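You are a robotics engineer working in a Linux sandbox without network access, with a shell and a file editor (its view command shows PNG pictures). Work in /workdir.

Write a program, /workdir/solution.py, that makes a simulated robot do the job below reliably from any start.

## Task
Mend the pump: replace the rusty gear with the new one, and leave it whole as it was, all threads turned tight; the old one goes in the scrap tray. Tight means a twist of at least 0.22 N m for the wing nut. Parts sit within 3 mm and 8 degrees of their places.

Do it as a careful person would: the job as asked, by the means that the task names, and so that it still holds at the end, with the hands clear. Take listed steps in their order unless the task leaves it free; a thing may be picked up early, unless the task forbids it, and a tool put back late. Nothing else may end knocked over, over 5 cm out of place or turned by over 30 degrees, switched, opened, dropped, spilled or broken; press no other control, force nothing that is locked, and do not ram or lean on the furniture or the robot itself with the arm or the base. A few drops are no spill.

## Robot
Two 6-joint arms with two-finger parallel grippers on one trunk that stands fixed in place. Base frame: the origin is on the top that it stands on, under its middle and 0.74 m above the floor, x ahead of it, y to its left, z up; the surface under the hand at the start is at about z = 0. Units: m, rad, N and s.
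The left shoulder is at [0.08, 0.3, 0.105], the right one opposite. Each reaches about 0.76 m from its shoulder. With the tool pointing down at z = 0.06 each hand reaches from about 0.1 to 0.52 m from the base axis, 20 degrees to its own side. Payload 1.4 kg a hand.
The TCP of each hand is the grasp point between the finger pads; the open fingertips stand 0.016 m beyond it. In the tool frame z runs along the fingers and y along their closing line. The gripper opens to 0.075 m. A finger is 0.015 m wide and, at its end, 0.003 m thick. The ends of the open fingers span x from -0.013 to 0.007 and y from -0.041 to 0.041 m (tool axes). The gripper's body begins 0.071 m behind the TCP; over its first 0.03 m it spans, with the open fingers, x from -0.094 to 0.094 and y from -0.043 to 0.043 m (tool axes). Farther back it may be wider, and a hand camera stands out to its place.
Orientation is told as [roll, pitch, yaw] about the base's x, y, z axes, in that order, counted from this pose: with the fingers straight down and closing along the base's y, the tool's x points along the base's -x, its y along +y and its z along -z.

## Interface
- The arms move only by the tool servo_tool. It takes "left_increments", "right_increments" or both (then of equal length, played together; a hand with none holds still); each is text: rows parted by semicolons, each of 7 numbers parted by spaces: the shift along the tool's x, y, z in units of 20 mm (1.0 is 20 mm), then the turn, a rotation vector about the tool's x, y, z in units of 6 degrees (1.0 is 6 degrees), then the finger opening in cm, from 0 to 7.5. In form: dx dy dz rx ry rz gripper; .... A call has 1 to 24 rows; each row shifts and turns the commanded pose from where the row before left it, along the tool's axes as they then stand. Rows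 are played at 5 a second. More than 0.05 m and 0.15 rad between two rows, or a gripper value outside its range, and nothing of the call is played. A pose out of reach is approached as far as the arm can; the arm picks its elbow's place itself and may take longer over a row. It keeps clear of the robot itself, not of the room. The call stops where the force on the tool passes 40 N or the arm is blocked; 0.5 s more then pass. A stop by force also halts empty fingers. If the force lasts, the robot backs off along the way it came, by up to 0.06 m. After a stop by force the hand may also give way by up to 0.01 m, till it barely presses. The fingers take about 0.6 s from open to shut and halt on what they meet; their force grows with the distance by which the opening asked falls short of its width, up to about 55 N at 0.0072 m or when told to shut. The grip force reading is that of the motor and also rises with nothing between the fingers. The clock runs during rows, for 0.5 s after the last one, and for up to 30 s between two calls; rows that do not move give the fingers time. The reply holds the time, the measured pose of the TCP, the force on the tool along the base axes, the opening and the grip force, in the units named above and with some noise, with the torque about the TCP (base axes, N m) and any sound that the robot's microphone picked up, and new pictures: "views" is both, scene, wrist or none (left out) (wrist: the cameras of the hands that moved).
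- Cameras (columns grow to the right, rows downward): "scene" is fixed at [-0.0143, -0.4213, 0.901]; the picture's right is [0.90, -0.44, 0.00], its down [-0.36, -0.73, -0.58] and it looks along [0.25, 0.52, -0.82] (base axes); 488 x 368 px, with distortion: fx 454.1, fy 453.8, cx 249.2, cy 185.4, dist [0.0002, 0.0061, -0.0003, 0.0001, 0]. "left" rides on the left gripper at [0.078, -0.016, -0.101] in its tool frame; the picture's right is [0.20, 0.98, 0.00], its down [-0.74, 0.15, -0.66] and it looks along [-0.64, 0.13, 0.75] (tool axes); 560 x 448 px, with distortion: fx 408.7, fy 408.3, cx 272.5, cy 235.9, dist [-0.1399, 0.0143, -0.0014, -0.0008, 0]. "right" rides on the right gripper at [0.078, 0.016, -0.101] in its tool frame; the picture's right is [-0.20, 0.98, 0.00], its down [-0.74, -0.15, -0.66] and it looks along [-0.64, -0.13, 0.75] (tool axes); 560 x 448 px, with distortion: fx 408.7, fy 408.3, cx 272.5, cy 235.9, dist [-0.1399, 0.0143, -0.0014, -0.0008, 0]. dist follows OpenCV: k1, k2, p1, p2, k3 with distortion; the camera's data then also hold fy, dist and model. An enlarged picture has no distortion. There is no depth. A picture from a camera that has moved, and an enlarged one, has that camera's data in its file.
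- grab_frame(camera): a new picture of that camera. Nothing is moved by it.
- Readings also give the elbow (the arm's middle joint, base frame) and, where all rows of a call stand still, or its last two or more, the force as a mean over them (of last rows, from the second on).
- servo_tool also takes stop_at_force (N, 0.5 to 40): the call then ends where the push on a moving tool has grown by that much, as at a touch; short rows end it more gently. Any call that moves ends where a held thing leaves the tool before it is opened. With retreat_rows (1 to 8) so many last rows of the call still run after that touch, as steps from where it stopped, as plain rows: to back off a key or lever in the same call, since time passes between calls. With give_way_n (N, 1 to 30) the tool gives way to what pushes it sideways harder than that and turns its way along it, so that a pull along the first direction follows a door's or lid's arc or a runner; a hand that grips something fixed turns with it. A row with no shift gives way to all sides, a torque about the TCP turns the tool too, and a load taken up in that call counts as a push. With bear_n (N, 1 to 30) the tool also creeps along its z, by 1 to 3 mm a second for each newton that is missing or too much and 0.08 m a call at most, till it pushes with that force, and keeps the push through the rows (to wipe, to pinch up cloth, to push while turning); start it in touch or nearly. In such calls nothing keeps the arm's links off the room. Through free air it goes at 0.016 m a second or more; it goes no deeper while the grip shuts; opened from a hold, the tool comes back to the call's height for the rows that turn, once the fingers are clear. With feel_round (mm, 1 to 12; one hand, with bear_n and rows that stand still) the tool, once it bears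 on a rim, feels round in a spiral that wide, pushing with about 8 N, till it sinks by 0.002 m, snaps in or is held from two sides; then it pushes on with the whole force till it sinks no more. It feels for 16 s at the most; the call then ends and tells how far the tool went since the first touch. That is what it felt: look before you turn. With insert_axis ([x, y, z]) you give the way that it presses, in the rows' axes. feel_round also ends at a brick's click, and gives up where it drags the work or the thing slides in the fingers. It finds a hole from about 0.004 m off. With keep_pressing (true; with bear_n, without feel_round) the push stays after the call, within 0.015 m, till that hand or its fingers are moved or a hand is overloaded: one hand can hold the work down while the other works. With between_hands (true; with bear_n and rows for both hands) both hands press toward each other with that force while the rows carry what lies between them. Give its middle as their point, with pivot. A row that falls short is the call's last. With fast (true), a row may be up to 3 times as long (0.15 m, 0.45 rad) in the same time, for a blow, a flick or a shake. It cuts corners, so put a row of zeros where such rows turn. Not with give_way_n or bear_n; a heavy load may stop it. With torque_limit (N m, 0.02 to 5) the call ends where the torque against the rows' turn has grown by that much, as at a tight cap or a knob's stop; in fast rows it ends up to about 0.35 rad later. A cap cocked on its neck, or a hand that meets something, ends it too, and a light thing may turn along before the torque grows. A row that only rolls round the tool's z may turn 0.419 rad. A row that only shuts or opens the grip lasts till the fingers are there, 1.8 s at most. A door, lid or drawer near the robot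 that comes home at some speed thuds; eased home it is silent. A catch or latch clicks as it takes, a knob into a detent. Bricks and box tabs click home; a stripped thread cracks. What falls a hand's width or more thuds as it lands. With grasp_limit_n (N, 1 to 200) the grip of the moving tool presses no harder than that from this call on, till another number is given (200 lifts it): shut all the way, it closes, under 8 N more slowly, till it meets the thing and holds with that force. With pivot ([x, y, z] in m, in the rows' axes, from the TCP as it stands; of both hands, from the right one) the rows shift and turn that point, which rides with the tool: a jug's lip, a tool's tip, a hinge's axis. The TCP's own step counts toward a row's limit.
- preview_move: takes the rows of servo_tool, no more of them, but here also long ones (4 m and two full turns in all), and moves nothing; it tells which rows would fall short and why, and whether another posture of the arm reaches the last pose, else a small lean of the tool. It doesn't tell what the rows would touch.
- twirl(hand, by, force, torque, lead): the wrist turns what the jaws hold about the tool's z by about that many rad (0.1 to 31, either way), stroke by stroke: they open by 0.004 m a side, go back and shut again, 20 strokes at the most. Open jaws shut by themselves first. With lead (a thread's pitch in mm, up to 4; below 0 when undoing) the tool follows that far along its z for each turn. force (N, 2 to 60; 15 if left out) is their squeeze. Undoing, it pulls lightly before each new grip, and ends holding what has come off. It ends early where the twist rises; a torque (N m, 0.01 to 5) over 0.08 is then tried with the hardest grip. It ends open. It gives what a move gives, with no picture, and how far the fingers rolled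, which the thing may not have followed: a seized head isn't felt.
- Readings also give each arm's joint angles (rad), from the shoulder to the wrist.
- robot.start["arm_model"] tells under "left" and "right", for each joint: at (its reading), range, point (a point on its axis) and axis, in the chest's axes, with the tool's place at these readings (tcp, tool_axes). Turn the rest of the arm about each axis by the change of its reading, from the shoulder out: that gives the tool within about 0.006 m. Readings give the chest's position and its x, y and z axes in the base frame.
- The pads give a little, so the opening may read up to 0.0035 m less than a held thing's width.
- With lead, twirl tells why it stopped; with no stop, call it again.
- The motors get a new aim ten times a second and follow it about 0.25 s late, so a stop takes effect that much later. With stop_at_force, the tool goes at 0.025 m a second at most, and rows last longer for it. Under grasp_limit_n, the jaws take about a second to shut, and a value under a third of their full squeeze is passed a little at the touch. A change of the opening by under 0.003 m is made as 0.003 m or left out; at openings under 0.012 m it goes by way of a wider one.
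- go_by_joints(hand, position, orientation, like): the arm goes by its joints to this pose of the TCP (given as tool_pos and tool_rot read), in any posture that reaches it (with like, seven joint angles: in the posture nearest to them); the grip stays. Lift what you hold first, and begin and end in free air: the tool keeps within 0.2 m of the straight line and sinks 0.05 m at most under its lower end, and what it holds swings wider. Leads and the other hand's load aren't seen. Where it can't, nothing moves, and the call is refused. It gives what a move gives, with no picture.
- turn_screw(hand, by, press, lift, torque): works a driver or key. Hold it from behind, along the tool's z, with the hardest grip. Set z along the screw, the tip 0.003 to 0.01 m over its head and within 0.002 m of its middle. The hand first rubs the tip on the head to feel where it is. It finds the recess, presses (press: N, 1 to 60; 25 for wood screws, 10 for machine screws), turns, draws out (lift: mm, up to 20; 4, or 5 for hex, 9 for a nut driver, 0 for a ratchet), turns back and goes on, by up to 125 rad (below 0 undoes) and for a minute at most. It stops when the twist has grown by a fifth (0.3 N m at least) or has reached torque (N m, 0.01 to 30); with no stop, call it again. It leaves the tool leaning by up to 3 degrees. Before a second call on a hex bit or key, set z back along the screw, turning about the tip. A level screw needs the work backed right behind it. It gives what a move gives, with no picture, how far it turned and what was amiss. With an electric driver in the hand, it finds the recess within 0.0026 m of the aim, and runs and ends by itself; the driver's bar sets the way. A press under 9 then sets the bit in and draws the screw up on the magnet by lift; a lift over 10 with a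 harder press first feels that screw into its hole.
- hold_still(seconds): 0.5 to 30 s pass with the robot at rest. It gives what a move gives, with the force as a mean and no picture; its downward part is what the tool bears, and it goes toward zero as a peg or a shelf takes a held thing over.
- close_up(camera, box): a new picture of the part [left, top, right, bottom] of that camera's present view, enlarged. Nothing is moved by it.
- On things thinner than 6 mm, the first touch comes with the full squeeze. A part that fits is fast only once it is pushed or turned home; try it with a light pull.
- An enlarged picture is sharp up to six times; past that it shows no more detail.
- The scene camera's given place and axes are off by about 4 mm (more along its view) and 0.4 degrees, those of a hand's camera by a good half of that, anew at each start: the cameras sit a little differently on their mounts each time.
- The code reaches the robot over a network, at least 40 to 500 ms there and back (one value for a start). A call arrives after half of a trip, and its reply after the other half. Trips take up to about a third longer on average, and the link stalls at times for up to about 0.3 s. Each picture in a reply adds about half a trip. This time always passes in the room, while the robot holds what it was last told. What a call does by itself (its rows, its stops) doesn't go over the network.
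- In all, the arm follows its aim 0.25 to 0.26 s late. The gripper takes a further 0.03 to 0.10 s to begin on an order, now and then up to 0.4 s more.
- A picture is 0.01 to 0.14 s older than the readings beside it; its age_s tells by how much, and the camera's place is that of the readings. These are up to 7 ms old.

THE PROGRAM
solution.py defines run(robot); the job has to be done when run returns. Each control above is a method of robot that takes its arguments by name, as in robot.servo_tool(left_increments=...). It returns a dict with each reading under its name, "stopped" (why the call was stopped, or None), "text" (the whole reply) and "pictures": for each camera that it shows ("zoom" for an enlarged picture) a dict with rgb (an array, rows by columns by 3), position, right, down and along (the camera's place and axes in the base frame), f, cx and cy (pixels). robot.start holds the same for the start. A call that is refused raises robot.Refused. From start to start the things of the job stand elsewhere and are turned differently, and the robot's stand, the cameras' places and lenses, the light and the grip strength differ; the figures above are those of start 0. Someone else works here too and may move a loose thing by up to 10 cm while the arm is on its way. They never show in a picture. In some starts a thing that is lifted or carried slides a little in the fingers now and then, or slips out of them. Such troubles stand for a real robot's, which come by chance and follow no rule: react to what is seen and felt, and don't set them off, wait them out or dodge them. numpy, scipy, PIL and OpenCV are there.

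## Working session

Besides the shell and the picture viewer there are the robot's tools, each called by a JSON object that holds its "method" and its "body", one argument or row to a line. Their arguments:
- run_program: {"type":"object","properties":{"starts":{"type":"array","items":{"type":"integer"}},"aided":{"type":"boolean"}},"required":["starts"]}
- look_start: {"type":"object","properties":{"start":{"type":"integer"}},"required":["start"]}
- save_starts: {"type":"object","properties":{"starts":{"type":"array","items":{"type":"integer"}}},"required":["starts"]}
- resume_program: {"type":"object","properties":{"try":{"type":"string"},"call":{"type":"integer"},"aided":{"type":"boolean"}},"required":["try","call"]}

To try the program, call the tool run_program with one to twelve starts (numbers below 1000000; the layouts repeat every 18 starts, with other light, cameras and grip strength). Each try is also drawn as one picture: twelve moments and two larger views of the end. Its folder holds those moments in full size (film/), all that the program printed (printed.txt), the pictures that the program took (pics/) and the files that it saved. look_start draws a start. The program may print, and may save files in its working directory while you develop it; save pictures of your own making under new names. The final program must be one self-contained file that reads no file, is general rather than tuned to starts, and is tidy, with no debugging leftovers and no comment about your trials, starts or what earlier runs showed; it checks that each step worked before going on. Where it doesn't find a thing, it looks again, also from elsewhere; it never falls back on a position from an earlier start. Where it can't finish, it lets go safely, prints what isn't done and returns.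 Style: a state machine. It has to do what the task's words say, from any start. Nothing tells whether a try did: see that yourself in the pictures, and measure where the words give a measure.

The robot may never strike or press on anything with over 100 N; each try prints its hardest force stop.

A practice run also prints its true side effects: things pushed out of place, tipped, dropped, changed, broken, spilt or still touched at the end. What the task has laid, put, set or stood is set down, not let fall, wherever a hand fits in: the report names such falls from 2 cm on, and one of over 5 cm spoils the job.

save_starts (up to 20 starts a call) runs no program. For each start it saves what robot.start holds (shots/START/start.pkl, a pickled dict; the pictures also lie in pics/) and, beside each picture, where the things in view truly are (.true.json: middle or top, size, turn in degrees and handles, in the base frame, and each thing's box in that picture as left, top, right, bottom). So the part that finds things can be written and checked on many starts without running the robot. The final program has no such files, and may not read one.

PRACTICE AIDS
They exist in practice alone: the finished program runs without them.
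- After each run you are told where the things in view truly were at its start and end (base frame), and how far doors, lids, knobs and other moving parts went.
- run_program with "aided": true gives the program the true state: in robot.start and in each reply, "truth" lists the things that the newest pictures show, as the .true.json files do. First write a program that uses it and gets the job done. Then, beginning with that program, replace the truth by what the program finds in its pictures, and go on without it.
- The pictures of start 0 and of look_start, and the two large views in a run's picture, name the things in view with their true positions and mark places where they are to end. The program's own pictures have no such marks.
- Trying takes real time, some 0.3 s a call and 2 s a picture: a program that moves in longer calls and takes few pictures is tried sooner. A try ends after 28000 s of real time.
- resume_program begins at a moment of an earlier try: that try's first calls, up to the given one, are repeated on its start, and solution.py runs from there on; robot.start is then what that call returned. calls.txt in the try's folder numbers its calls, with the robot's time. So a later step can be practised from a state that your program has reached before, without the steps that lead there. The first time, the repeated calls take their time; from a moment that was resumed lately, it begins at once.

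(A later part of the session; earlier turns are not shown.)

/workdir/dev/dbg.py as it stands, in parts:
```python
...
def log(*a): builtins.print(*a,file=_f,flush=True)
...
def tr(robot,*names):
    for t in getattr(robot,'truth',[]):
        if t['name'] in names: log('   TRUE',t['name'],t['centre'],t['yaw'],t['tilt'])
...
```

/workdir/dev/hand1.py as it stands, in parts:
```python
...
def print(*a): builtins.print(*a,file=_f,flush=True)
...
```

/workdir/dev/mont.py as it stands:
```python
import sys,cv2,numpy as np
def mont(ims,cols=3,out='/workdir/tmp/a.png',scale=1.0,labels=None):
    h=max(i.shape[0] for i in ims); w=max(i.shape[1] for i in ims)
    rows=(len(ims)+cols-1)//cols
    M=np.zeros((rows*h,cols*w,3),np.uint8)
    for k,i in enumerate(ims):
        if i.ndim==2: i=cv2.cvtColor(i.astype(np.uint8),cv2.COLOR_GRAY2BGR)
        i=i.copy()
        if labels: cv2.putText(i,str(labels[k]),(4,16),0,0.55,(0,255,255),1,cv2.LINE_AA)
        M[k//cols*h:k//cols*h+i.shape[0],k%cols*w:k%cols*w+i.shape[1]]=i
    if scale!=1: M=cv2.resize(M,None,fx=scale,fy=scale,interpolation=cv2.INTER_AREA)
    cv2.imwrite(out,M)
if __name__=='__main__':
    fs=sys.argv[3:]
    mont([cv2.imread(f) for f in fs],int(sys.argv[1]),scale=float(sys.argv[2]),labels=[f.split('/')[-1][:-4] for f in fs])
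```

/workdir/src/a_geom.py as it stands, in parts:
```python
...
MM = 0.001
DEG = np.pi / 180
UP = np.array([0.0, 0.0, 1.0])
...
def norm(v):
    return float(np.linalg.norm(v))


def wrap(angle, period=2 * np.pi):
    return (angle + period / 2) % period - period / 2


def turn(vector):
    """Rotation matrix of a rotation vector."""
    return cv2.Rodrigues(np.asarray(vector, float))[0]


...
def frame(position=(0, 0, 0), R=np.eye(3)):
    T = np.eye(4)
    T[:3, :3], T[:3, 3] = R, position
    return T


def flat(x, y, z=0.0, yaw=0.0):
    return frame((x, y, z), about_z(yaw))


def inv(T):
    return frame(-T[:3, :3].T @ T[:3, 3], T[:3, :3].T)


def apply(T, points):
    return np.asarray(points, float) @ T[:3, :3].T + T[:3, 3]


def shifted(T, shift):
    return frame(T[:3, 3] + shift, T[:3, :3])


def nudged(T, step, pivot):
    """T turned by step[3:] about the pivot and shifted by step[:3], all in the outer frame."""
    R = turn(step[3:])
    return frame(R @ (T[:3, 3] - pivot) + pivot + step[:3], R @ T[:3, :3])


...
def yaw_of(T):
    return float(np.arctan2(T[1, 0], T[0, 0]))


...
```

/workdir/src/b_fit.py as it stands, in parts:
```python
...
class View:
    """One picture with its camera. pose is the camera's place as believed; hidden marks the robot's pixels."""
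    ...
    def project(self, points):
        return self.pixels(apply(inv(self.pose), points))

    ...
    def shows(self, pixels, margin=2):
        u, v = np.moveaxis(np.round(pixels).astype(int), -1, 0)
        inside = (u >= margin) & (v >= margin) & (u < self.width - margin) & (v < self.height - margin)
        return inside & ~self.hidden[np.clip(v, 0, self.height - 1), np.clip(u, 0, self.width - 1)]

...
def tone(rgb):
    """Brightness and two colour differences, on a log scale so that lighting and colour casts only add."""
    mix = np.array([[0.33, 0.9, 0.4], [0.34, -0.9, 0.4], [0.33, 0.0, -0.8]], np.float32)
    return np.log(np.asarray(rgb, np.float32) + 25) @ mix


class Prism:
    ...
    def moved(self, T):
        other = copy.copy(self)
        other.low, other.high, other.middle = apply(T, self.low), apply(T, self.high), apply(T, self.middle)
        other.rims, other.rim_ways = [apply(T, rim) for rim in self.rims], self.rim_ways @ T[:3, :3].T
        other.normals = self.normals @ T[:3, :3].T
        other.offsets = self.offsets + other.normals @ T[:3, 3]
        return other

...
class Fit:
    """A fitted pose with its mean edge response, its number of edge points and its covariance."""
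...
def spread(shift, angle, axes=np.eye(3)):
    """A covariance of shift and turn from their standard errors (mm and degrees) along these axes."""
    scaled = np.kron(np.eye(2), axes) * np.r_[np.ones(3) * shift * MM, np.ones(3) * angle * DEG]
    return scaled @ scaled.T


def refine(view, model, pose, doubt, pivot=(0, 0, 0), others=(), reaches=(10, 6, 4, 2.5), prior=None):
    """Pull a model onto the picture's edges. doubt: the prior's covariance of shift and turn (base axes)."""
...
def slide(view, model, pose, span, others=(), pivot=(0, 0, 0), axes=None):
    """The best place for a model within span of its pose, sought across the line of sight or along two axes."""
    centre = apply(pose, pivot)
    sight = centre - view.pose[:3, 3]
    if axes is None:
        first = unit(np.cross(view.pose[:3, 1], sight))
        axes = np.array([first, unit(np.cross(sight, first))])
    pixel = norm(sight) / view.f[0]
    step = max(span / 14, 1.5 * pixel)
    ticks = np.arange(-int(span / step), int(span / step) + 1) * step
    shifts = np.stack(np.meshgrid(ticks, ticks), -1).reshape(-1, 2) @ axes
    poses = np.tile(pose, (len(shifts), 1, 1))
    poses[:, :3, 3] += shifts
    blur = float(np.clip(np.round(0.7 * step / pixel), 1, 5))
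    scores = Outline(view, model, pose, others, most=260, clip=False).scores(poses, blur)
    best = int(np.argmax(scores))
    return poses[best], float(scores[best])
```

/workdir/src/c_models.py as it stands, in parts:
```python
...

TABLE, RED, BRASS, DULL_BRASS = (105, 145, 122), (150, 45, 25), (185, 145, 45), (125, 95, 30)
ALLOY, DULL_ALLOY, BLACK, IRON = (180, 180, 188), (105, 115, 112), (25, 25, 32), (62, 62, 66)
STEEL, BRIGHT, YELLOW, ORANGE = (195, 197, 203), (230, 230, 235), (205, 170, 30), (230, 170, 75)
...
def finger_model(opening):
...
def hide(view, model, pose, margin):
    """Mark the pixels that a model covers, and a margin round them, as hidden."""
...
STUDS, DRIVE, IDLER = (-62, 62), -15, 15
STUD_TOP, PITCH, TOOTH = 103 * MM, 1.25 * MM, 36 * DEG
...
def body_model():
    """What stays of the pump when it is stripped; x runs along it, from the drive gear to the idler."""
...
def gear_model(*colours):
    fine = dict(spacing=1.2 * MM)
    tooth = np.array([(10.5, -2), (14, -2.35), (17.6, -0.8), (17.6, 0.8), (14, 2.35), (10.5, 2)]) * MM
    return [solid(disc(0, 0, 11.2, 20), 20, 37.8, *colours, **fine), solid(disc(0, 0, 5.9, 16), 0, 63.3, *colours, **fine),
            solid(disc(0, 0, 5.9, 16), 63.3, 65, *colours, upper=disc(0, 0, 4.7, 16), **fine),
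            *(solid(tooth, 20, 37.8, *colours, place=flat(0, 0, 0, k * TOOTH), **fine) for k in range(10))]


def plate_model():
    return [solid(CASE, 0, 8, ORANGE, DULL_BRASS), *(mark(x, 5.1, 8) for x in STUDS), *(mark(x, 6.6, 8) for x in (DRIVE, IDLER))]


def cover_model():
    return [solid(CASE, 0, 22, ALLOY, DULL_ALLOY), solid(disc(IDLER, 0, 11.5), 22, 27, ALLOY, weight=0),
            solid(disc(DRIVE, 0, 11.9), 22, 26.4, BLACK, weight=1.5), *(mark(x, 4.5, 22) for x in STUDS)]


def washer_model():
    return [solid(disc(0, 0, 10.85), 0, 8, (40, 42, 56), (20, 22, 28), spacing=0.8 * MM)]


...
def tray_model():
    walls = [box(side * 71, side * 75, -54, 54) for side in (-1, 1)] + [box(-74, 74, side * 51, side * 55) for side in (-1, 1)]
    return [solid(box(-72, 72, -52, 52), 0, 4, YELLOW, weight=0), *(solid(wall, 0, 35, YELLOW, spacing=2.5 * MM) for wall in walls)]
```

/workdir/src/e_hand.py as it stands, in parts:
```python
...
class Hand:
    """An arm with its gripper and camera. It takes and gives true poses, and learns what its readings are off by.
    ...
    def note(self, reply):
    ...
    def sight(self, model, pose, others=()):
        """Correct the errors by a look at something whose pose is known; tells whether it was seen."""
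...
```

```bash
cd /workdir && sed -i 's/TABLE, RED, BRASS, DULL_BRASS = (105, 145, 122)/TABLE, RED, BRASS, DULL_BRASS = (111, 140, 121)/' src/c_models.py && cat > src/f_things.py <<'EOF'


# ---------------------------------------------------------------- the things and where they are

ON_SIDE = turn((0, np.pi / 2, 0))


class Thing:
    """Something to be found in pictures. pose is None while it is not known where it is.

    colour, size and level: how it shows from above, how large and at what height. period: of its looks about
    its z. rests: the ways in which it can lie on the table, each with its own period and model.
    """

    def __init__(self, name, model, colour, size, level, period, other_rests=()):
        self.name, self.colour, self.size, self.level, self.period = name, tone(colour), size * MM, level * MM, period
        self.rests = [(np.eye(4), period, model), *other_rests]
        corners = np.vstack([np.vstack([prism.low, prism.high]) for prism in model])
        self.middle = (corners.min(0) + corners.max(0)) / 2
        self.pose, self.place = None, 'table'

    def model_at(self, pose):
        return min(self.rests, key=lambda rest: abs(rest[0][2, 2] - pose[2, 2]))[2]

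    @property
    def body(self):
        return self.model_at(self.pose), self.pose


def spot(view, thing, pose, others, span, turns=(0.0,), doubt=None):
    """Fit a thing that should lie within span of this pose, turned about the vertical by one of the turns."""
    model, centre = thing.model_at(pose), apply(pose, thing.middle)
    tries = [slide(view, model, nudged(pose, np.r_[0, 0, 0, UP * angle], centre), span, others, thing.middle, np.eye(3)[:2])
             for angle in turns]
    doubt = spread((6, 6, 1.5), (0.8, 0.8, 8)) if doubt is None else doubt
    fits = [refine(view, model, start, doubt, thing.middle, others, (8, 5, 3, 2.5))
            for start, _ in sorted(tries, key=lambda found: -found[1])[:2]]
    return max(fits, key=lambda fit: fit.score * min(fit.edges / 50, 1))


def seek(view, thing, others, most=4):
    """The best fit of a thing anywhere on the table, tried where its colour shows in a patch of its size."""
    tones, seen = unfold(view, thing.level, others)
    like = seen * np.exp(-(((tones - thing.colour) / (0.6, 0.2 + 0.3 * abs(thing.colour[1]), 0.2 + 0.3 * abs(thing.colour[2]))) ** 2).sum(-1))
    like = (like * ~is_table(tones)).astype(np.float32)
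    near, wide = (cv2.GaussianBlur(like, (0, 0), share * thing.size / CELL) for share in (0.3, 0.9))
    patches = near - wide
    best = Fit(None, 0.0, 0, np.eye(6))
    for _ in range(most):
        peak = np.unravel_index(np.argmax(patches), patches.shape)
        if patches[peak] < 0.02 or best.score > 0.55:
            break
        patches[np.linalg.norm(GRID - GRID[peak], axis=-1) < 0.8 * thing.size] = 0
        for rest, period, _ in thing.rests:
            pose = shifted(rest, (GRID[peak] - apply(rest, thing.middle)) * (1, 1, 0))
            fit = spot(view, thing, pose, others, 0.3 * thing.size + 12 * MM, np.arange(0, period, 12 * DEG) if period else (0.0,))
            if fit.score > best.score and fit.edges >= 50:
                best = fit
    return best


CELL = 2.5 * MM
GRID = np.stack(np.meshgrid(np.arange(-0.2, 0.75, CELL), np.arange(-0.7, 0.7, CELL), [0.0], indexing='ij'), -1)[:, :, 0]


def cells(points):
    index = np.round((np.asarray(points)[..., :2] - GRID[0, 0, :2]) / CELL).astype(int)
    return np.clip(index[..., 0], 0, GRID.shape[0] - 1), np.clip(index[..., 1], 0, GRID.shape[1] - 1)


def is_table(tones):
    green, warm = np.moveaxis(tones[..., 1:] - tone(TABLE)[1:], -1, 0)
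    return (green < 0.075) & (green > -0.2) & (np.abs(warm) < 0.13) & (green - warm < 0.085) & (tones[..., 0] > 3.9)


def unfold(view, z, others):
    """The picture laid out on the level at height z, without its colour cast, and which cells it shows there."""
    view = copy.copy(view)
    view.hidden = view.hidden.copy()
    for model, pose in others:
        hide(view, model, pose, 2)
    points = apply(inv(view.pose), GRID + UP * z)
    pixels = view.pixels(points)
    seen = view.shows(pixels) & (points[..., 2] > 0.6 * np.linalg.norm(points, axis=-1))
    tones = view.sample(pixels, 0.8)
    sample = view.smoothed[0.8][::4, ::4].reshape(-1, 3)
    table = sample[(np.abs(sample[:, 1] - sample[:, 2] + 0.2) < 0.11) & (np.abs(sample[:, 2]) < 0.2) & (sample[:, 0] > 4.4)]
    return tones - (np.median(table, 0) - tone(TABLE) if len(table) > 200 else 0), seen
EOF
python3 - <<'EOF'
s=open('/workdir/src/b_fit.py').read()
s=s.replace("step = max(span / 14, 1.5 * pixel)","step = max(span / 9, 1.5 * pixel)")
open('/workdir/src/b_fit.py','w').write(s)
EOF
cat > tmp/sk.py <<'EOF'
exec(open('/workdir/dev/dv.py').read())
def lift(model,T): return [p.moved(T) for p in model]
whole=body_model()+lift(plate_model(),flat(0,0,.055))+lift(cover_model(),flat(0,0,.063))+[p for x in STUDS for p in lift(washer_model(),flat(x*MM,0,.085))]
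pump=Thing('pump',whole,RED,110,35,2*np.pi)
tray=Thing('scrap tray',tray_model(),YELLOW,120,20,np.pi)
gear=Thing('new gear',gear_model(BRIGHT,(62,95,80)),BRIGHT,34,32,TOOTH,[(frame((0,0,.0168),ON_SIDE),2*np.pi,gear_model((70,90,85),STEEL))])
if __name__=='__main__':
  for k in range(18):
    S=pickle.load(open(f'shots/{k}/start.pkl','rb')); v=View(S['pictures']['scene']); tt={t['name']:t for t in json.load(open(f'shots/{k}/pics/000_scene.true.json'))}
    out=[]; others=[]
    for th,nm in ((pump,'pump cover'),(tray,'scrap tray'),(gear,'new gear')):
        t=time.time(); f=seek(v,th,others); 
        if f.pose is None: out.append(th.name+' none'); continue
        c=apply(f.pose,th.middle); e=(c-tt[nm]['centre'])[:2]*1e3 if nm in tt else np.array([np.nan]*2)
        out.append('%s %.2f n%d e%s y%.0f %.1fs'%(th.name[-4:],f.score,f.edges,np.round(e),wrap(yaw_of(f.pose)-tt[nm]['yaw']*DEG,th.period)/DEG if nm in tt else np.nan,time.time()-t))
        if f.score>.4: others.append((th.model_at(f.pose),f.pose))
    print(k,*out,sep=' | ')
EOF
python3 tmp/sk.py
```

```text
Traceback (most recent call last):
  File "/workdir/tmp/sk.py", line 9, in <module>
    S=pickle.load(open(f'shots/{k}/start.pkl','rb')); v=View(S['pictures']['scene']); tt={t['name']:t for t in json.load(open(f'shots/{k}/pics/000_scene.true.json'))}
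                                                                                          ~^^^^^^^^
TypeError: string indices must be integers, not 'str'
```

```bash
cd /workdir && sed -i "s/json.load(open(f'shots\/{k}\/pics\/000_scene.true.json'))}/json.load(open(f'shots\/{k}\/pics\/000_scene.true.json'))['things']}/" tmp/sk.py && python3 tmp/sk.py
```

```text
0 | pump 0.61 n612 e[-4.  4.] y1 4.1s | tray 0.31 n129 e[-245.   26.] y27 1.1s | gear 0.52 n352 e[-1.  2.] y-1 2.1s
1 | pump 0.57 n700 e[-9. -6.] y0 2.1s | tray 0.19 n177 e[ -18. -132.] y-83 2.2s | gear 0.32 n214 e[ 106. -166.] y1 2.2s
2 | pump 0.62 n700 e[-0.  2.] y-0 1.0s | tray 0.67 n176 e[-1. -1.] y0 0.4s | gear 0.36 n207 e[354. -51.] y1 2.6s
3 | pump 0.59 n700 e[-3. 10.] y0 2.2s | tray 0.34 n307 e[ 5. 12.] y-0 1.5s | gear 0.42 n226 e[431. 311.] y7 1.8s
4 | pump 0.59 n700 e[-5. -8.] y-0 1.2s | tray 0.69 n291 e[-2. -8.] y1 0.4s | gear 0.31 n221 e[580. 446.] y16 2.3s
5 | pump 0.52 n700 e[-4. -0.] y0 4.4s | tray 0.67 n336 e[-5.  1.] y0 0.5s | gear 0.36 n220 e[-36. 217.] y-12 2.2s
6 | pump 0.52 n700 e[ 0. -7.] y-0 2.8s | tray 0.17 n164 e[  36. -104.] y-70 1.0s | gear 0.25 n228 e[-313.  381.] y2 2.5s
7 | pump 0.60 n700 e[-10.  -1.] y-0 3.1s | tray 0.27 n117 e[-236.   29.] y-23 1.2s | gear 0.35 n216 e[539. 463.] y-10 2.1s
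8 | pump 0.58 n686 e[-0. -6.] y-0 0.9s | tray 0.68 n336 e[-6. -3.] y-1 0.3s | gear 0.33 n227 e[-85. 161.] y-10 1.5s
9 | pump 0.56 n700 e[11.  6.] y-0 2.9s | tray 0.27 n115 e[-153.  -19.] y-12 1.4s | gear 0.35 n209 e[300. 574.] y-10 3.3s
10 | pump 0.56 n700 e[ 4. -8.] y-0 3.0s | tray 0.31 n242 e[  8. -11.] y1 2.0s | gear 0.37 n233 e[ 354. -108.] y16 2.3s
11 | pump 0.58 n700 e[-9.  1.] y0 1.0s | tray 0.52 n243 e[-10.   0.] y-4 1.4s | gear 0.30 n203 e[145. 204.] y-5 2.3s
12 | pump 0.51 n700 e[1. 2.] y-1 3.7s | tray 0.67 n232 e[3. 7.] y-0 0.4s | gear 0.33 n228 e[281. 663.] y11 1.9s
13 | pump 0.61 n700 e[-0. -7.] y0 1.1s | tray 0.71 n180 e[ 4. -8.] y1 0.4s | gear 0.25 n237 e[ 327. -347.] y13 2.4s
14 | pump 0.48 n700 e[3. 3.] y0 3.8s | tray 0.63 n330 e[5. 2.] y1 0.4s | gear 0.38 n218 e[457. -99.] y2 2.3s
15 | pump 0.61 n700 e[-13.   6.] y-0 1.0s | tray 0.50 n241 e[-15.   4.] y0 1.2s | gear 0.27 n231 e[284. 615.] y-2 1.8s
16 | pump 0.58 n700 e[ -3. -11.] y-0 1.0s | tray 0.36 n189 e[ -3. -12.] y-1 1.0s | gear 0.40 n234 e[463. 362.] y-14 2.3s
17 | pump 0.67 n700 e[ 3. 13.] y-0 1.0s | tray 0.34 n329 e[ 3. 15.] y-3 1.1s | gear 0.22 n224 e[-24. 695.] y-10 2.2s
```

```bash
cd /workdir && cat > tmp/sv.py <<'EOF'
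__name__='x'
exec(open('/workdir/tmp/sk.py').read())
class Fake:
    def __init__(s,start): s.start=start
maps=[]
for f in sorted(glob.glob('runs/010_*/log.pkl')):
    L=pickle.load(open(f,'rb')); S=L[0][2]; v=View(S['pictures']['scene'])
    P=seek(v,pump,[]).pose; P=flat(*P[:2,3],0,yaw_of(P)); pump.pose=P
    tt={t['name']:t for _,_,r in L for t in r.get('truth',[])}
    off=(P[:3,3]-tt['pump cover']['centre'])[:2]
    free=np.zeros(GRID.shape[:2],bool); res=[]; gs=[]; ts=[]
    for side in ('right','left'):
        h=Hand(Fake(S),side); R=[r for _,s,r in L if s==side and side in r.get('pictures',{})]
        ok=''
        for r in R[6:-1]+R[:6]:
            h.note(r); ok+='+' if h.sight(whole,P) else '-'
            if any(r is x for x in R[:6]) or True:
                v=h.view(); tones,seen=unfold(v,0,[pump.body]); free|=seen&is_table(tones)
                for th,out in ((gear,gs),(tray,ts)):
                    fit=seek(v,th,[pump.body],2)
                    if fit.pose is not None and fit.score>.3: out.append('%.2f/%d:%.0f'%(fit.score,fit.edges,norm((apply(fit.pose,th.middle)-tt[th.name]['centre'])[:2]-off)*1e3))
        res.append(ok)
    print(f[14:16],res,'\n  G',*gs,'\n  T',*ts,flush=True)
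    maps.append(free)
pickle.dump(maps,open('tmp/maps.pkl','wb'))
mont([m[::-1,::-1].astype(np.uint8)*255 for m in maps],3,scale=.9)
EOF
time python3 tmp/sv.py
```

```text
36 ['++++----++', '++++--++++'] 
  G 0.31/256:415 
  T 0.30/144:859 0.66/105:5 0.58/135:8 0.61/66:36 0.55/147:9 0.56/167:3 0.63/223:5 0.72/59:7 0.54/116:5 0.62/111:5 0.67/92:5 0.55/244:3
38 ['++++-----+', '+++++-+++-'] 
  G 0.31/100:325 0.58/217:1 
  T 0.62/177:3 0.47/108:4 0.64/199:3 0.63/182:5 0.50/80:40 0.48/202:8 0.62/138:4 0.65/122:6 0.68/160:4 0.34/67:27 0.63/125:6 0.60/157:5 0.49/103:18
39 ['++++----++', '+++++-++++'] 
  G 0.32/266:274 0.62/107:0 
  T 0.68/79:28 0.68/183:5 0.56/97:28 0.36/167:12 0.46/67:39 0.47/152:11 0.65/210:5 0.65/58:27 0.66/242:6 0.65/176:5 0.72/96:5 0.68/268:6 0.69/154:5 0.64/263:4
41 ['++++----++', '+++++--+++'] 
  G 0.36/254:268 0.64/318:1 
  T 0.54/75:29 0.58/132:3 0.56/92:28 0.43/174:7 0.45/83:37 0.53/151:12 0.59/237:3 0.62/204:3 0.35/113:7 0.65/237:6 0.68/125:5 0.74/75:5 0.58/223:4
42 ['++++----++', '+++++--+++'] 
  G 
  T 0.54/77:26 0.47/123:3 0.60/89:26 0.48/182:9 0.45/113:5 0.41/210:4 0.59/131:4 0.58/236:4 0.45/109:3 0.64/155:4 0.57/236:4 0.53/78:27 0.54/231:14
44 ['++++----++', '+++++-++++'] 
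  G 0.32/67:331 0.30/166:336 0.34/115:338 
  T 0.57/99:28 0.32/153:893 0.63/228:5 0.52/107:4 0.49/170:4 0.32/58:59 0.53/153:7 0.62/167:5 0.65/254:6 0.63/161:3 0.71/151:4 0.66/271:6 0.66/261:5 0.68/179:5
45 ['++++----++', '+++++-++++'] 
  G 0.33/244:109 0.32/159:319 
  T 0.43/60:5 0.64/69:35 0.39/213:4 0.34/114:12 0.68/162:4 0.53/102:5 0.73/101:4 0.69/135:4 0.40/132:111 0.61/245:3
48 ['++++----++', '+++++---++'] 
  G 0.42/321:4 0.46/300:4 
  T 0.60/95:5 0.60/71:3 0.35/90:279 0.67/188:5 0.57/187:5 0.45/76:257 0.65/81:4 0.52/153:3 0.56/179:3
49 ['++++----++', '+++++--+++'] 
  G 
  T 0.62/73:2 0.65/64:10 0.52/218:3 0.54/148:4 0.65/124:4 0.67/192:4 0.66/75:29 0.61/124:4 0.64/158:3
50 ['++++----++', '+++++--+++'] 
  G 
  T 0.32/181:14 0.62/86:16 0.33/159:23 0.61/131:4 0.54/237:4 0.61/132:5 0.57/228:4 0.55/217:6
Still running in the background as job /tmp/bash_jobs.1000/6f185f2ce879 (pid 3138).
```

View /workdir/tmp/a.png

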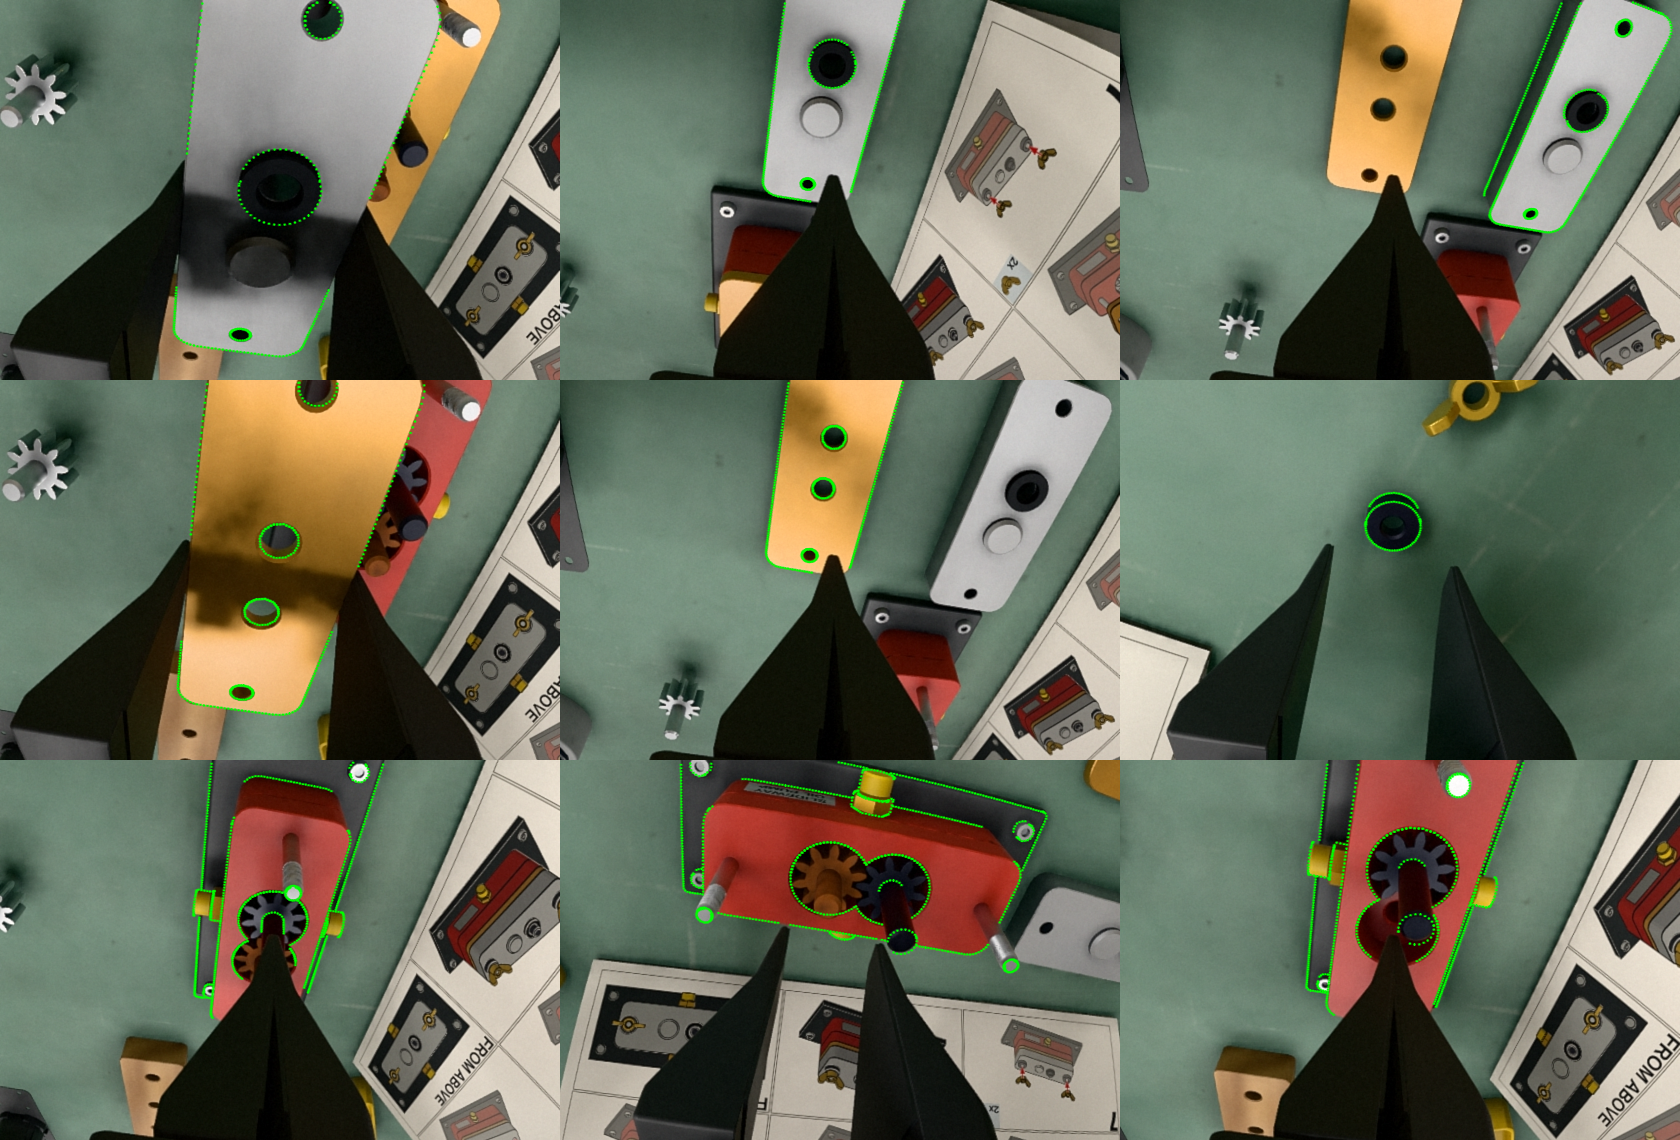

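View /workdir/tmp/a.png

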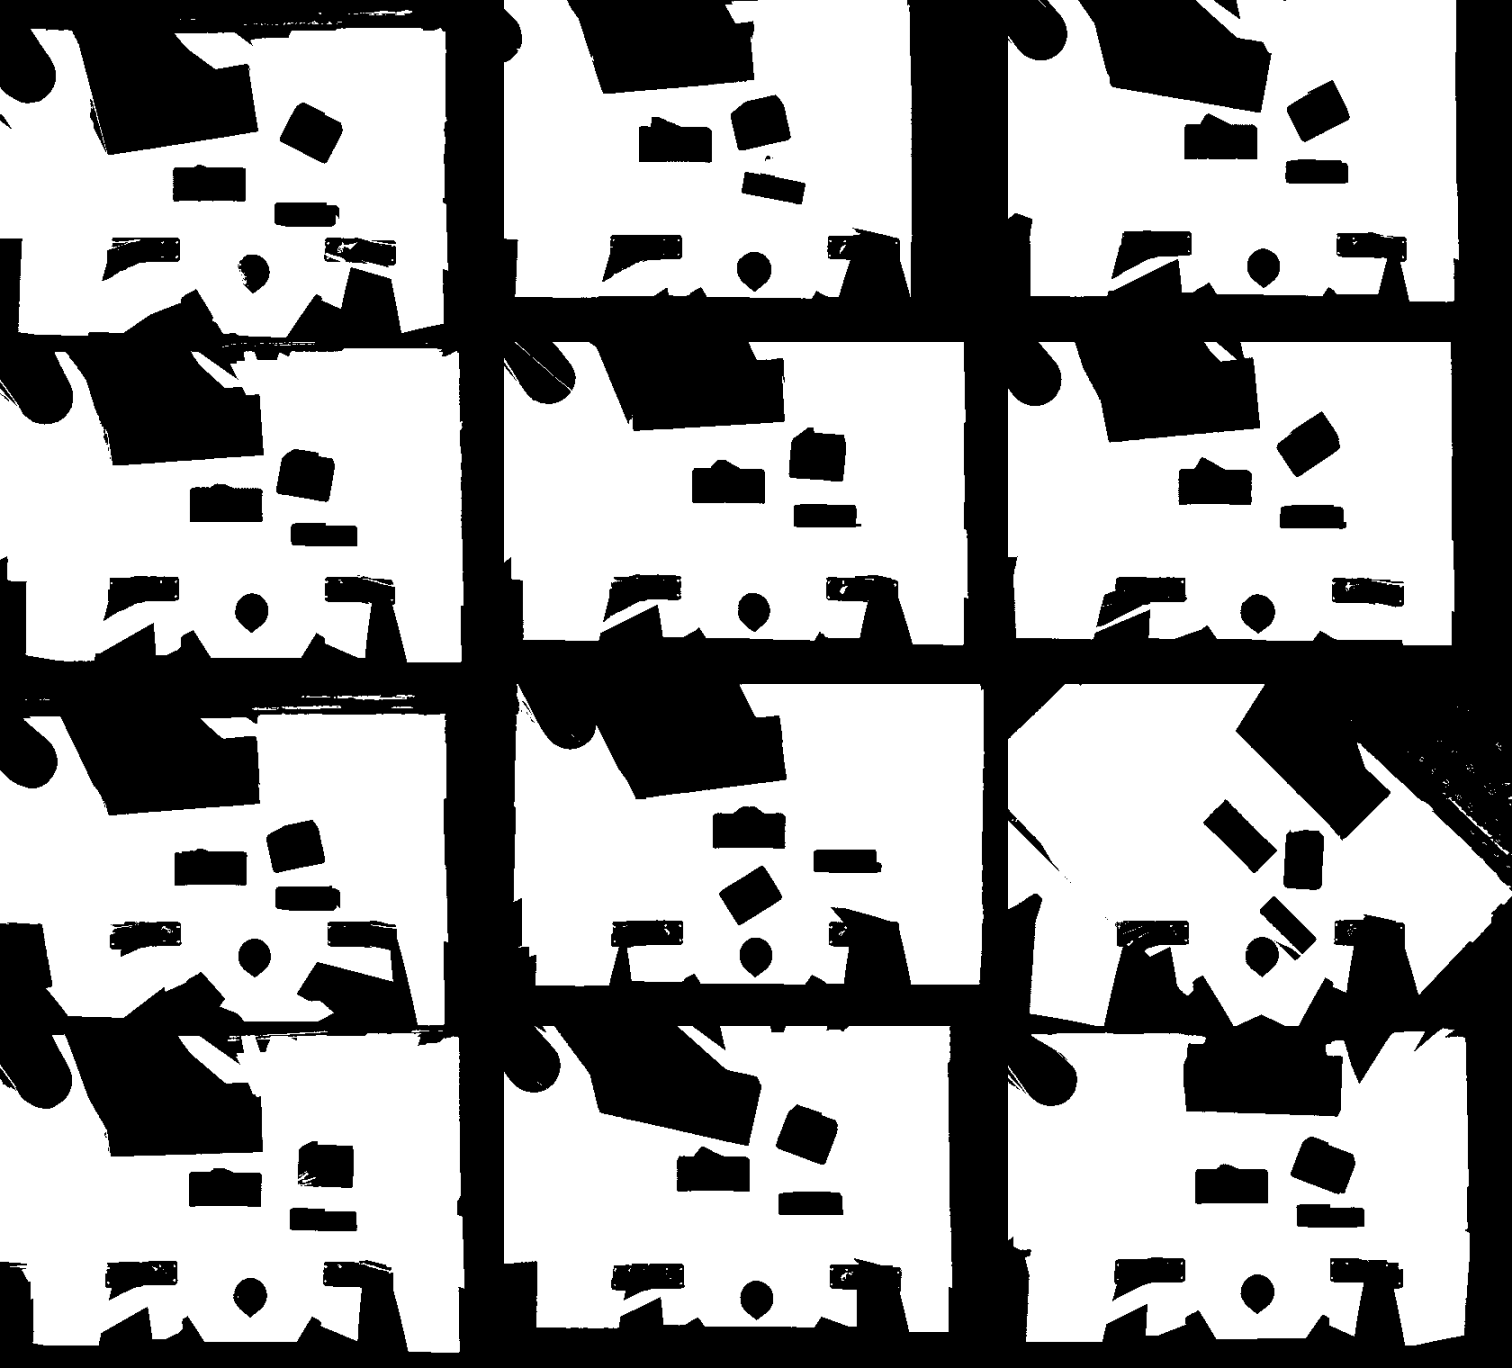

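```bash
cd /workdir && python3 - <<'EOF'
s=open('/workdir/src/f_things.py').read()
i=s.index("def seek("); j=s.index("CELL = 2.5")
s=s[:i]+'''def seek(views, thing, others, likely=1.0, most=8):
    """The best fit of a thing anywhere on the table, tried where its colour shows in a patch of its size."""
    leads = []
    for view in views:
        tones, seen = unfold(view, thing.level, others)
        like = np.exp(-(((tones - thing.colour) / (np.abs(thing.colour) * (0, 0.3, 0.3) + (0.7, 0.2, 0.2))) ** 2).sum(-1))
        like = cv2.resize((like * seen * ~is_table(tones)).astype(np.float32), None, fx=0.5, fy=0.5, interpolation=cv2.INTER_AREA)
        near, wide = (cv2.GaussianBlur(like, (0, 0), share * thing.size / CELL) for share in (0.15, 0.45))
        patches = cv2.resize(near - wide, seen.shape[::-1]) * likely
        for _ in range(most):
            peak = np.unravel_index(np.argmax(patches), patches.shape)
            leads.append((patches[peak], view, GRID[peak]))
            patches[np.linalg.norm(GRID - GRID[peak], axis=-1) < 0.8 * thing.size] = 0
    best = Fit(None, 0.0, 0, np.eye(6))
    for strength, view, place in sorted(leads, key=lambda lead: -lead[0])[:most]:
        if strength < 0.015 or best.score > 0.55:
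            break
        for rest, period, _ in thing.rests:
            pose = shifted(rest, (place - apply(rest, thing.middle)) * (1, 1, 0))
            fit = spot(view, thing, pose, others, 0.3 * thing.size + 8 * MM, np.arange(0, period + 1e-6, 12 * DEG))
            if fit.score > best.score and fit.edges >= 50 + thing.size / MM / 1.5:
                best = fit
    return best


'''+s[j:]
open('/workdir/src/f_things.py','w').write(s)
EOF
cat > tmp/prep.py <<'EOF'
__name__='x'
exec(open('/workdir/tmp/sk.py').read())
class Fake:
    def __init__(s,start): s.start=start
D={}
for f in sorted(glob.glob('runs/010_*/log.pkl')):
    L=pickle.load(open(f,'rb')); S=L[0][2]; v=View(S['pictures']['scene'])
    P=seek([v],pump,[]).pose; P=flat(*P[:2,3],0,yaw_of(P)); pump.pose=P
    tt={t['name']:t for _,_,r in L for t in r.get('truth',[])}
    views=[]
    for side in ('right','left'):
        h=Hand(Fake(S),side); R=[r for _,s,r in L if s==side and side in r.get('pictures',{})]
        for r in R[6:-1]+R[:6]:
            h.note(r); h.sight(whole,P); views.append((r['pictures'][side],h.pose,h.mount,h.width))
    pickle.dump(dict(P=P,tt=tt,views=views,start=S,scene=L[-1][2]['pictures']['scene']),open('tmp/sv%s.pkl'%f[14:16],'wb'))
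EOF
time python3 tmp/prep.py
cat > tmp/sv.py <<'EOF'
__name__='x'
exec(open('/workdir/tmp/sk.py').read())
def mk(p,pose,mount,w):
    v=View(p); v.pose=pose@mount; v.hidden[int(.83*v.height):]=True; hide(v,finger_model(w),pose,4); return v
maps=pickle.load(open('tmp/maps.pkl','rb'))
_spot=spot
def spot(*a,**k):
    f=_spot(*a,**k); tr.append('%.2f/%d'%(f.score,f.edges)); return f
for f,free in zip(sorted(glob.glob('tmp/sv??.pkl')),maps):
    D=pickle.load(open(f,'rb')); pump.pose=D['P']; tt=D['tt']; off=(D['P'][:3,3]-tt['pump cover']['centre'])[:2]
    views=[mk(*x) for x in D['views']]; others=[pump.body]
    region=cv2.morphologyEx(free.astype(np.uint8),cv2.MORPH_CLOSE,np.ones((13,13)))
    for th,lk in ((tray,1.),(gear,.15+.85*region)):
        t=time.time(); tr=[]; fit=seek(views,th,others,lk)
        print(f[6:8],th.name,'%.2f/%d:%.0f'%(fit.score,fit.edges,norm((apply(fit.pose,th.middle)-tt[th.name]['centre'])[:2]-off)*1e3),'%.1fs'%(time.time()-t),*tr,flush=True)
        if fit.score>.45: others.append((th.model_at(fit.pose),fit.pose))
EOF
time python3 tmp/sv.py
```

```text
36 scrap tray 0.58/135:8 4.2s 0.55/147 0.54/117 0.58/135
36 new gear 0.29/181:403 8.2s 0.11/284 0.15/311 0.11/303 0.25/144 0.09/252 0.29/181 0.06/266 0.26/143 0.06/177 0.09/206 0.05/331 0.20/197 0.09/304 0.18/297 0.08/330 0.19/197
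38 scrap tray 0.68/178:4 3.1s 0.48/202 0.68/178
38 new gear 0.22/191:314 11.2s 0.09/307 0.20/207 0.08/305 0.20/215 0.10/295 0.22/191 0.11/247 0.13/183 0.16/245 0.17/214 0.11/296 0.13/285 0.09/307 0.11/318 0.11/322 0.18/206
39 scrap tray 0.68/183:5 2.8s 0.68/183
39 new gear 0.29/147:264 10.3s 0.11/313 0.22/245 0.12/305 0.19/240 0.03/236 0.16/251 0.04/325 0.22/247 0.10/216 0.18/251 0.05/264 0.29/147 0.09/307 0.18/187 0.09/330 0.20/190
41 scrap tray 0.65/237:5 3.3s 0.43/174 0.53/151 0.65/237
41 new gear 0.29/226:361 11.1s 0.05/312 0.21/207 0.10/232 0.22/174 0.11/311 0.16/220 0.08/309 0.26/126 0.12/314 0.18/190 0.08/244 0.20/180 0.09/304 0.18/216 0.15/211 0.29/226
42 scrap tray 0.64/155:4 2.7s 0.64/155
42 new gear 0.23/231:273 11.2s 0.10/303 0.16/307 0.10/323 0.18/210 0.08/301 0.18/221 0.09/333 0.20/216 0.06/327 0.23/231 0.10/329 0.15/215 0.10/331 0.19/207 0.07/330 0.15/214
44 scrap tray 0.72/151:4 2.5s 0.72/151
44 new gear 0.25/250:265 8.1s 0.13/233 0.24/198 0.11/300 0.14/314 0.11/293 0.25/250 0.10/301 0.23/278 0.08/326 0.16/218 0.09/326 0.11/317 0.15/228 0.21/198 0.09/294 0.19/225
45 scrap tray 0.68/162:4 2.0s 0.68/162
45 new gear 0.25/284:600 10.1s 0.12/297 0.13/223 0.08/210 0.23/208 0.11/290 0.17/189 0.05/233 0.16/175 0.08/299 0.18/187 0.12/232 0.25/284 0.05/300 0.18/207 0.07/300 0.21/218
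48 scrap tray 0.67/191:5 2.8s 0.67/191
48 new gear 0.33/192:906 10.3s 0.33/192 0.17/330 0.11/290 0.17/208 0.11/313 0.20/276 0.11/248 0.32/126 0.09/259 0.19/122 0.06/325 0.13/292 0.07/310 0.14/217 0.06/201 0.18/218
49 scrap tray 0.63/162:3 2.2s 0.63/162
49 new gear 0.22/144:149 9.4s 0.11/323 0.14/273 0.03/324 0.14/184 0.11/321 0.17/242 0.07/267 0.21/202 0.10/259 0.20/223 0.11/309 0.14/209 0.06/323 0.18/223 0.13/311 0.22/144
50 scrap tray 0.57/226:3 2.6s 0.33/159 0.29/179 0.57/226
50 new gear 0.25/186:293 9.6s 0.14/331 0.24/142 0.08/287 0.13/254 0.15/211 0.20/181 0.10/325 0.21/222 0.10/314 0.17/209 0.12/302 0.25/186 0.09/234 0.17/194 0.10/271 0.10/259
51 scrap tray 0.65/173:5 2.3s 0.43/184 0.65/173
51 new gear 0.23/117:535 10.4s 0.10/304 0.23/117 0.07/308 0.18/218 0.09/241 0.20/141 0.12/196 0.21/252 0.06/335 0.19/202 0.11/307 0.16/260 0.08/305 0.19/211 0.08/247 0.14/253
53 scrap tray 0.65/149:6 2.7s 0.65/149
53 new gear 0.24/214:111 8.8s 0.07/298 0.16/161 0.07/321 0.11/305 0.09/329 0.20/192 0.06/299 0.24/214 0.09/329 0.22/213 0.06/319 0.10/341 0.09/264 0.16/301 0.07/280 0.17/233
real	1m12.983s
user	1m12.309s
sys	0m0.704s

real	2m32.987s
user	2m32.014s
sys	0m1.935s
```

```bash
cd /workdir && cat > tmp/sv2.py <<'EOF'
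__name__='x'
exec(open('/workdir/tmp/sk.py').read())
def mk(p,pose,mount,w):
    v=View(p); v.pose=pose@mount; v.hidden[int(.83*v.height):]=True; hide(v,finger_model(w),pose,4); return v
ims=[]
for f in sorted(glob.glob('tmp/sv??.pkl')):
    D=pickle.load(open(f,'rb')); tt=D['tt']; off=(D['P'][:3,3]-tt['pump cover']['centre'])*(1,1,0)
    X=tt['new gear']['centre']+off; n=0
    for x in D['views']:
        v=mk(*x); u=v.project(X)
        if v.shows(u,15) and apply(inv(v.pose),X)[2]>.05 and n<5:
            n+=1; im=cv2.getRectSubPix(v.rgb[:,:,::-1].copy(),(90,90),tuple(u)); im=cv2.resize(im,(150,150)); cv2.putText(im,f[6:8],(2,12),0,.45,(0,255,255)); ims.append(im)
    ims+=[np.zeros((150,150,3),np.uint8)]*(5-n)
mont(ims,10)
EOF
python3 tmp/sv2.py
```

```text
(no output)
```

View /workdir/tmp/a.png

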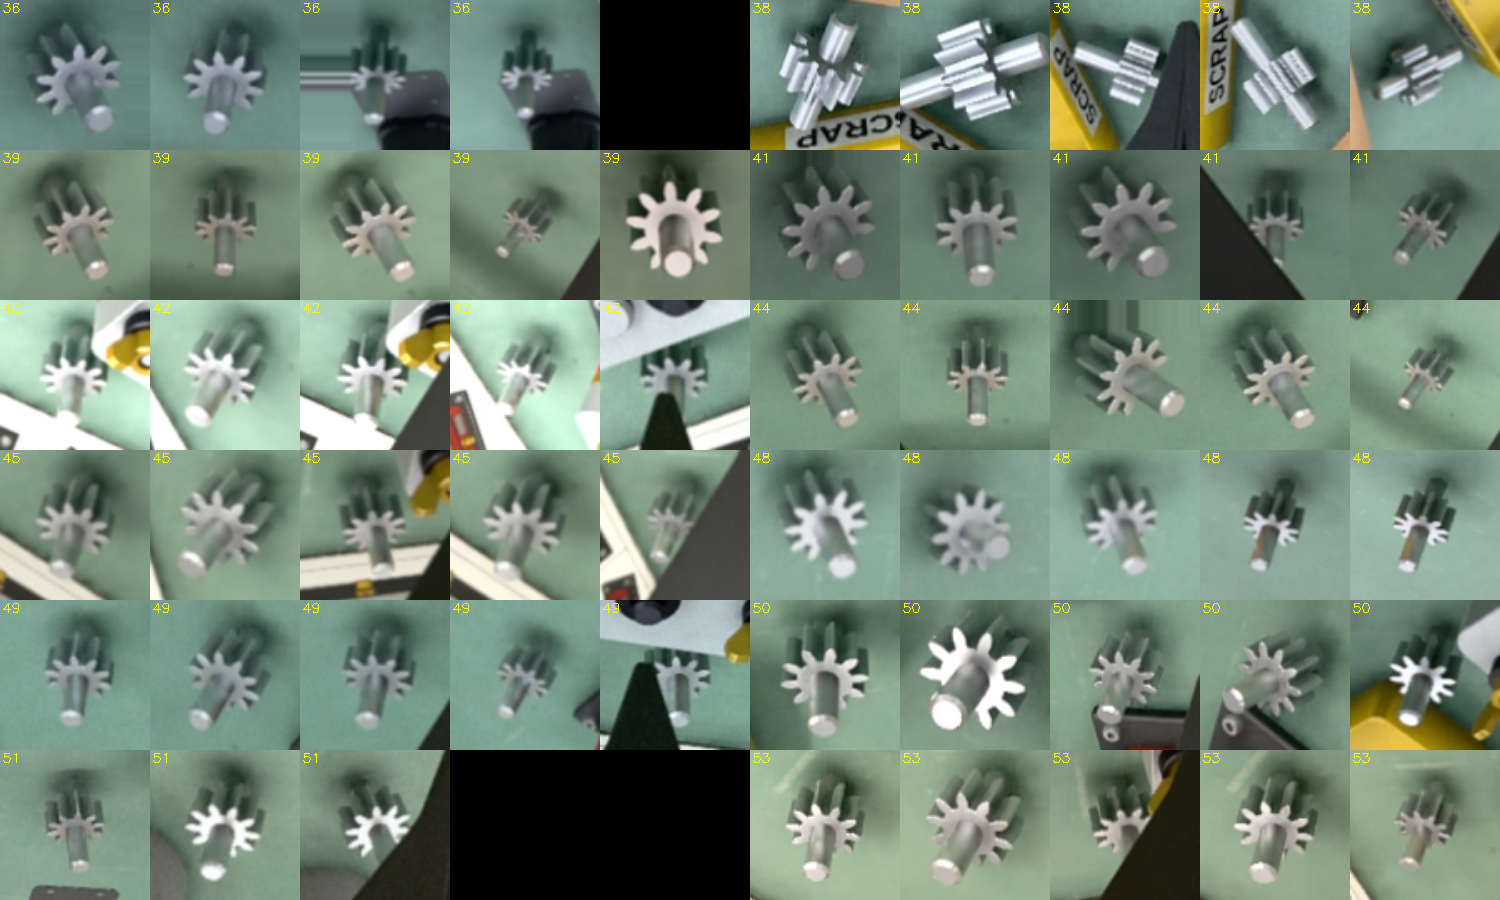

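```bash
cd /workdir && cat > tmp/sv2.py <<'EOF'
__name__='x'
exec(open('/workdir/tmp/sk.py').read())
def mk(p,pose,mount,w):
    v=View(p); v.pose=pose@mount; v.hidden[int(.83*v.height):]=True; hide(v,finger_model(w),pose,4); return v
IT=[]
for f in sorted(glob.glob('tmp/sv??.pkl')):
    D=pickle.load(open(f,'rb')); tt=D['tt']; off=(D['P'][:3,3]-tt['pump cover']['centre'])*(1,1,0)
    X=tt['new gear']['centre']+off; n=0
    if tt['new gear']['tilt']>10: continue
    for x in D['views']:
        v=mk(*x); u=v.project(X)
        if v.shows(u,25) and .05<apply(inv(v.pose),X)[2]<.35 and n<4:
            n+=1; IT.append((f[6:8],v,flat(*X[:2],0,tt['new gear']['yaw']*DEG),[(whole,D['P'])]))
for top,side in ((BRIGHT,(62,95,80)),((170,170,178),(62,95,80)),((160,158,165),(70,95,80)),((150,145,152),(80,105,88))):
    g=Thing('g',gear_model(top,side),BRIGHT,34,32,TOOTH)
    fs=[spot(v,g,T,o,.012) for _,v,T,o in IT]; s=np.array([f.score for f in fs])
    ey=np.array([wrap(yaw_of(f.pose)-yaw_of(it[2]),TOOTH)/DEG for f,it in zip(fs,IT)]); e=np.array([norm((f.pose-it[2])[:2,3])*1e3 for f,it in zip(fs,IT)])
    print(top,side,np.percentile(s,[0,10,50,90]),np.percentile(abs(ey),[50,90,100]),np.percentile(e,[50,90,100]))
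print([(it[0],round(x,2)) for it,x in zip(IT,s)])
EOF
python3 tmp/sv2.py
```

```text
(230, 230, 235) (62, 95, 80) [0.3115 0.3611 0.4014 0.5581] [0.2876 0.693  0.9976] [0.9026 2.2596 4.9301]
(170, 170, 178) (62, 95, 80) [0.3123 0.3596 0.4052 0.5463] [0.2634 0.6942 0.9199] [0.9247 2.235  4.9589]
(160, 158, 165) (70, 95, 80) [0.3329 0.3825 0.4258 0.5598] [0.2779 0.6935 0.9305] [0.8916 2.2363 4.971 ]
(150, 145, 152) (80, 105, 88) [0.3428 0.3904 0.4281 0.5476] [0.2845 0.6978 0.9817] [0.8985 2.3254 4.9991]
[('36', np.float64(0.42)), ('36', np.float64(0.46)), ('39', np.float64(0.39)), ('39', np.float64(0.41)), ('39', np.float64(0.58)), ('41', np.float64(0.43)), ('41', np.float64(0.42)), ('41', np.float64(0.38)), ('41', np.float64(0.59)), ('42', np.float64(0.39)), ('42', np.float64(0.43)), ('42', np.float64(0.52)), ('42', np.float64(0.41)), ('44', np.float64(0.42)), ('44', np.float64(0.44)), ('44', np.float64(0.41)), ('45', np.float64(0.4)), ('45', np.float64(0.34)), ('45', np.float64(0.39)), ('45', np.float64(0.48)), ('48', np.float64(0.44)), ('48', np.float64(0.43)), ('48', np.float64(0.43)), ('49', np.float64(0.39)), ('49', np.float64(0.44)), ('49', np.float64(0.57)), ('50', np.float64(0.44)), ('50', np.float64(0.47)), ('50', np.float64(0.45)), ('50', np.float64(0.41)), ('51', np.float64(0.52)), ('53', np.float64(0.43)), ('53', np.float64(0.38)), ('53', np.float64(0.46)), ('53', np.float64(0.58))]
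```

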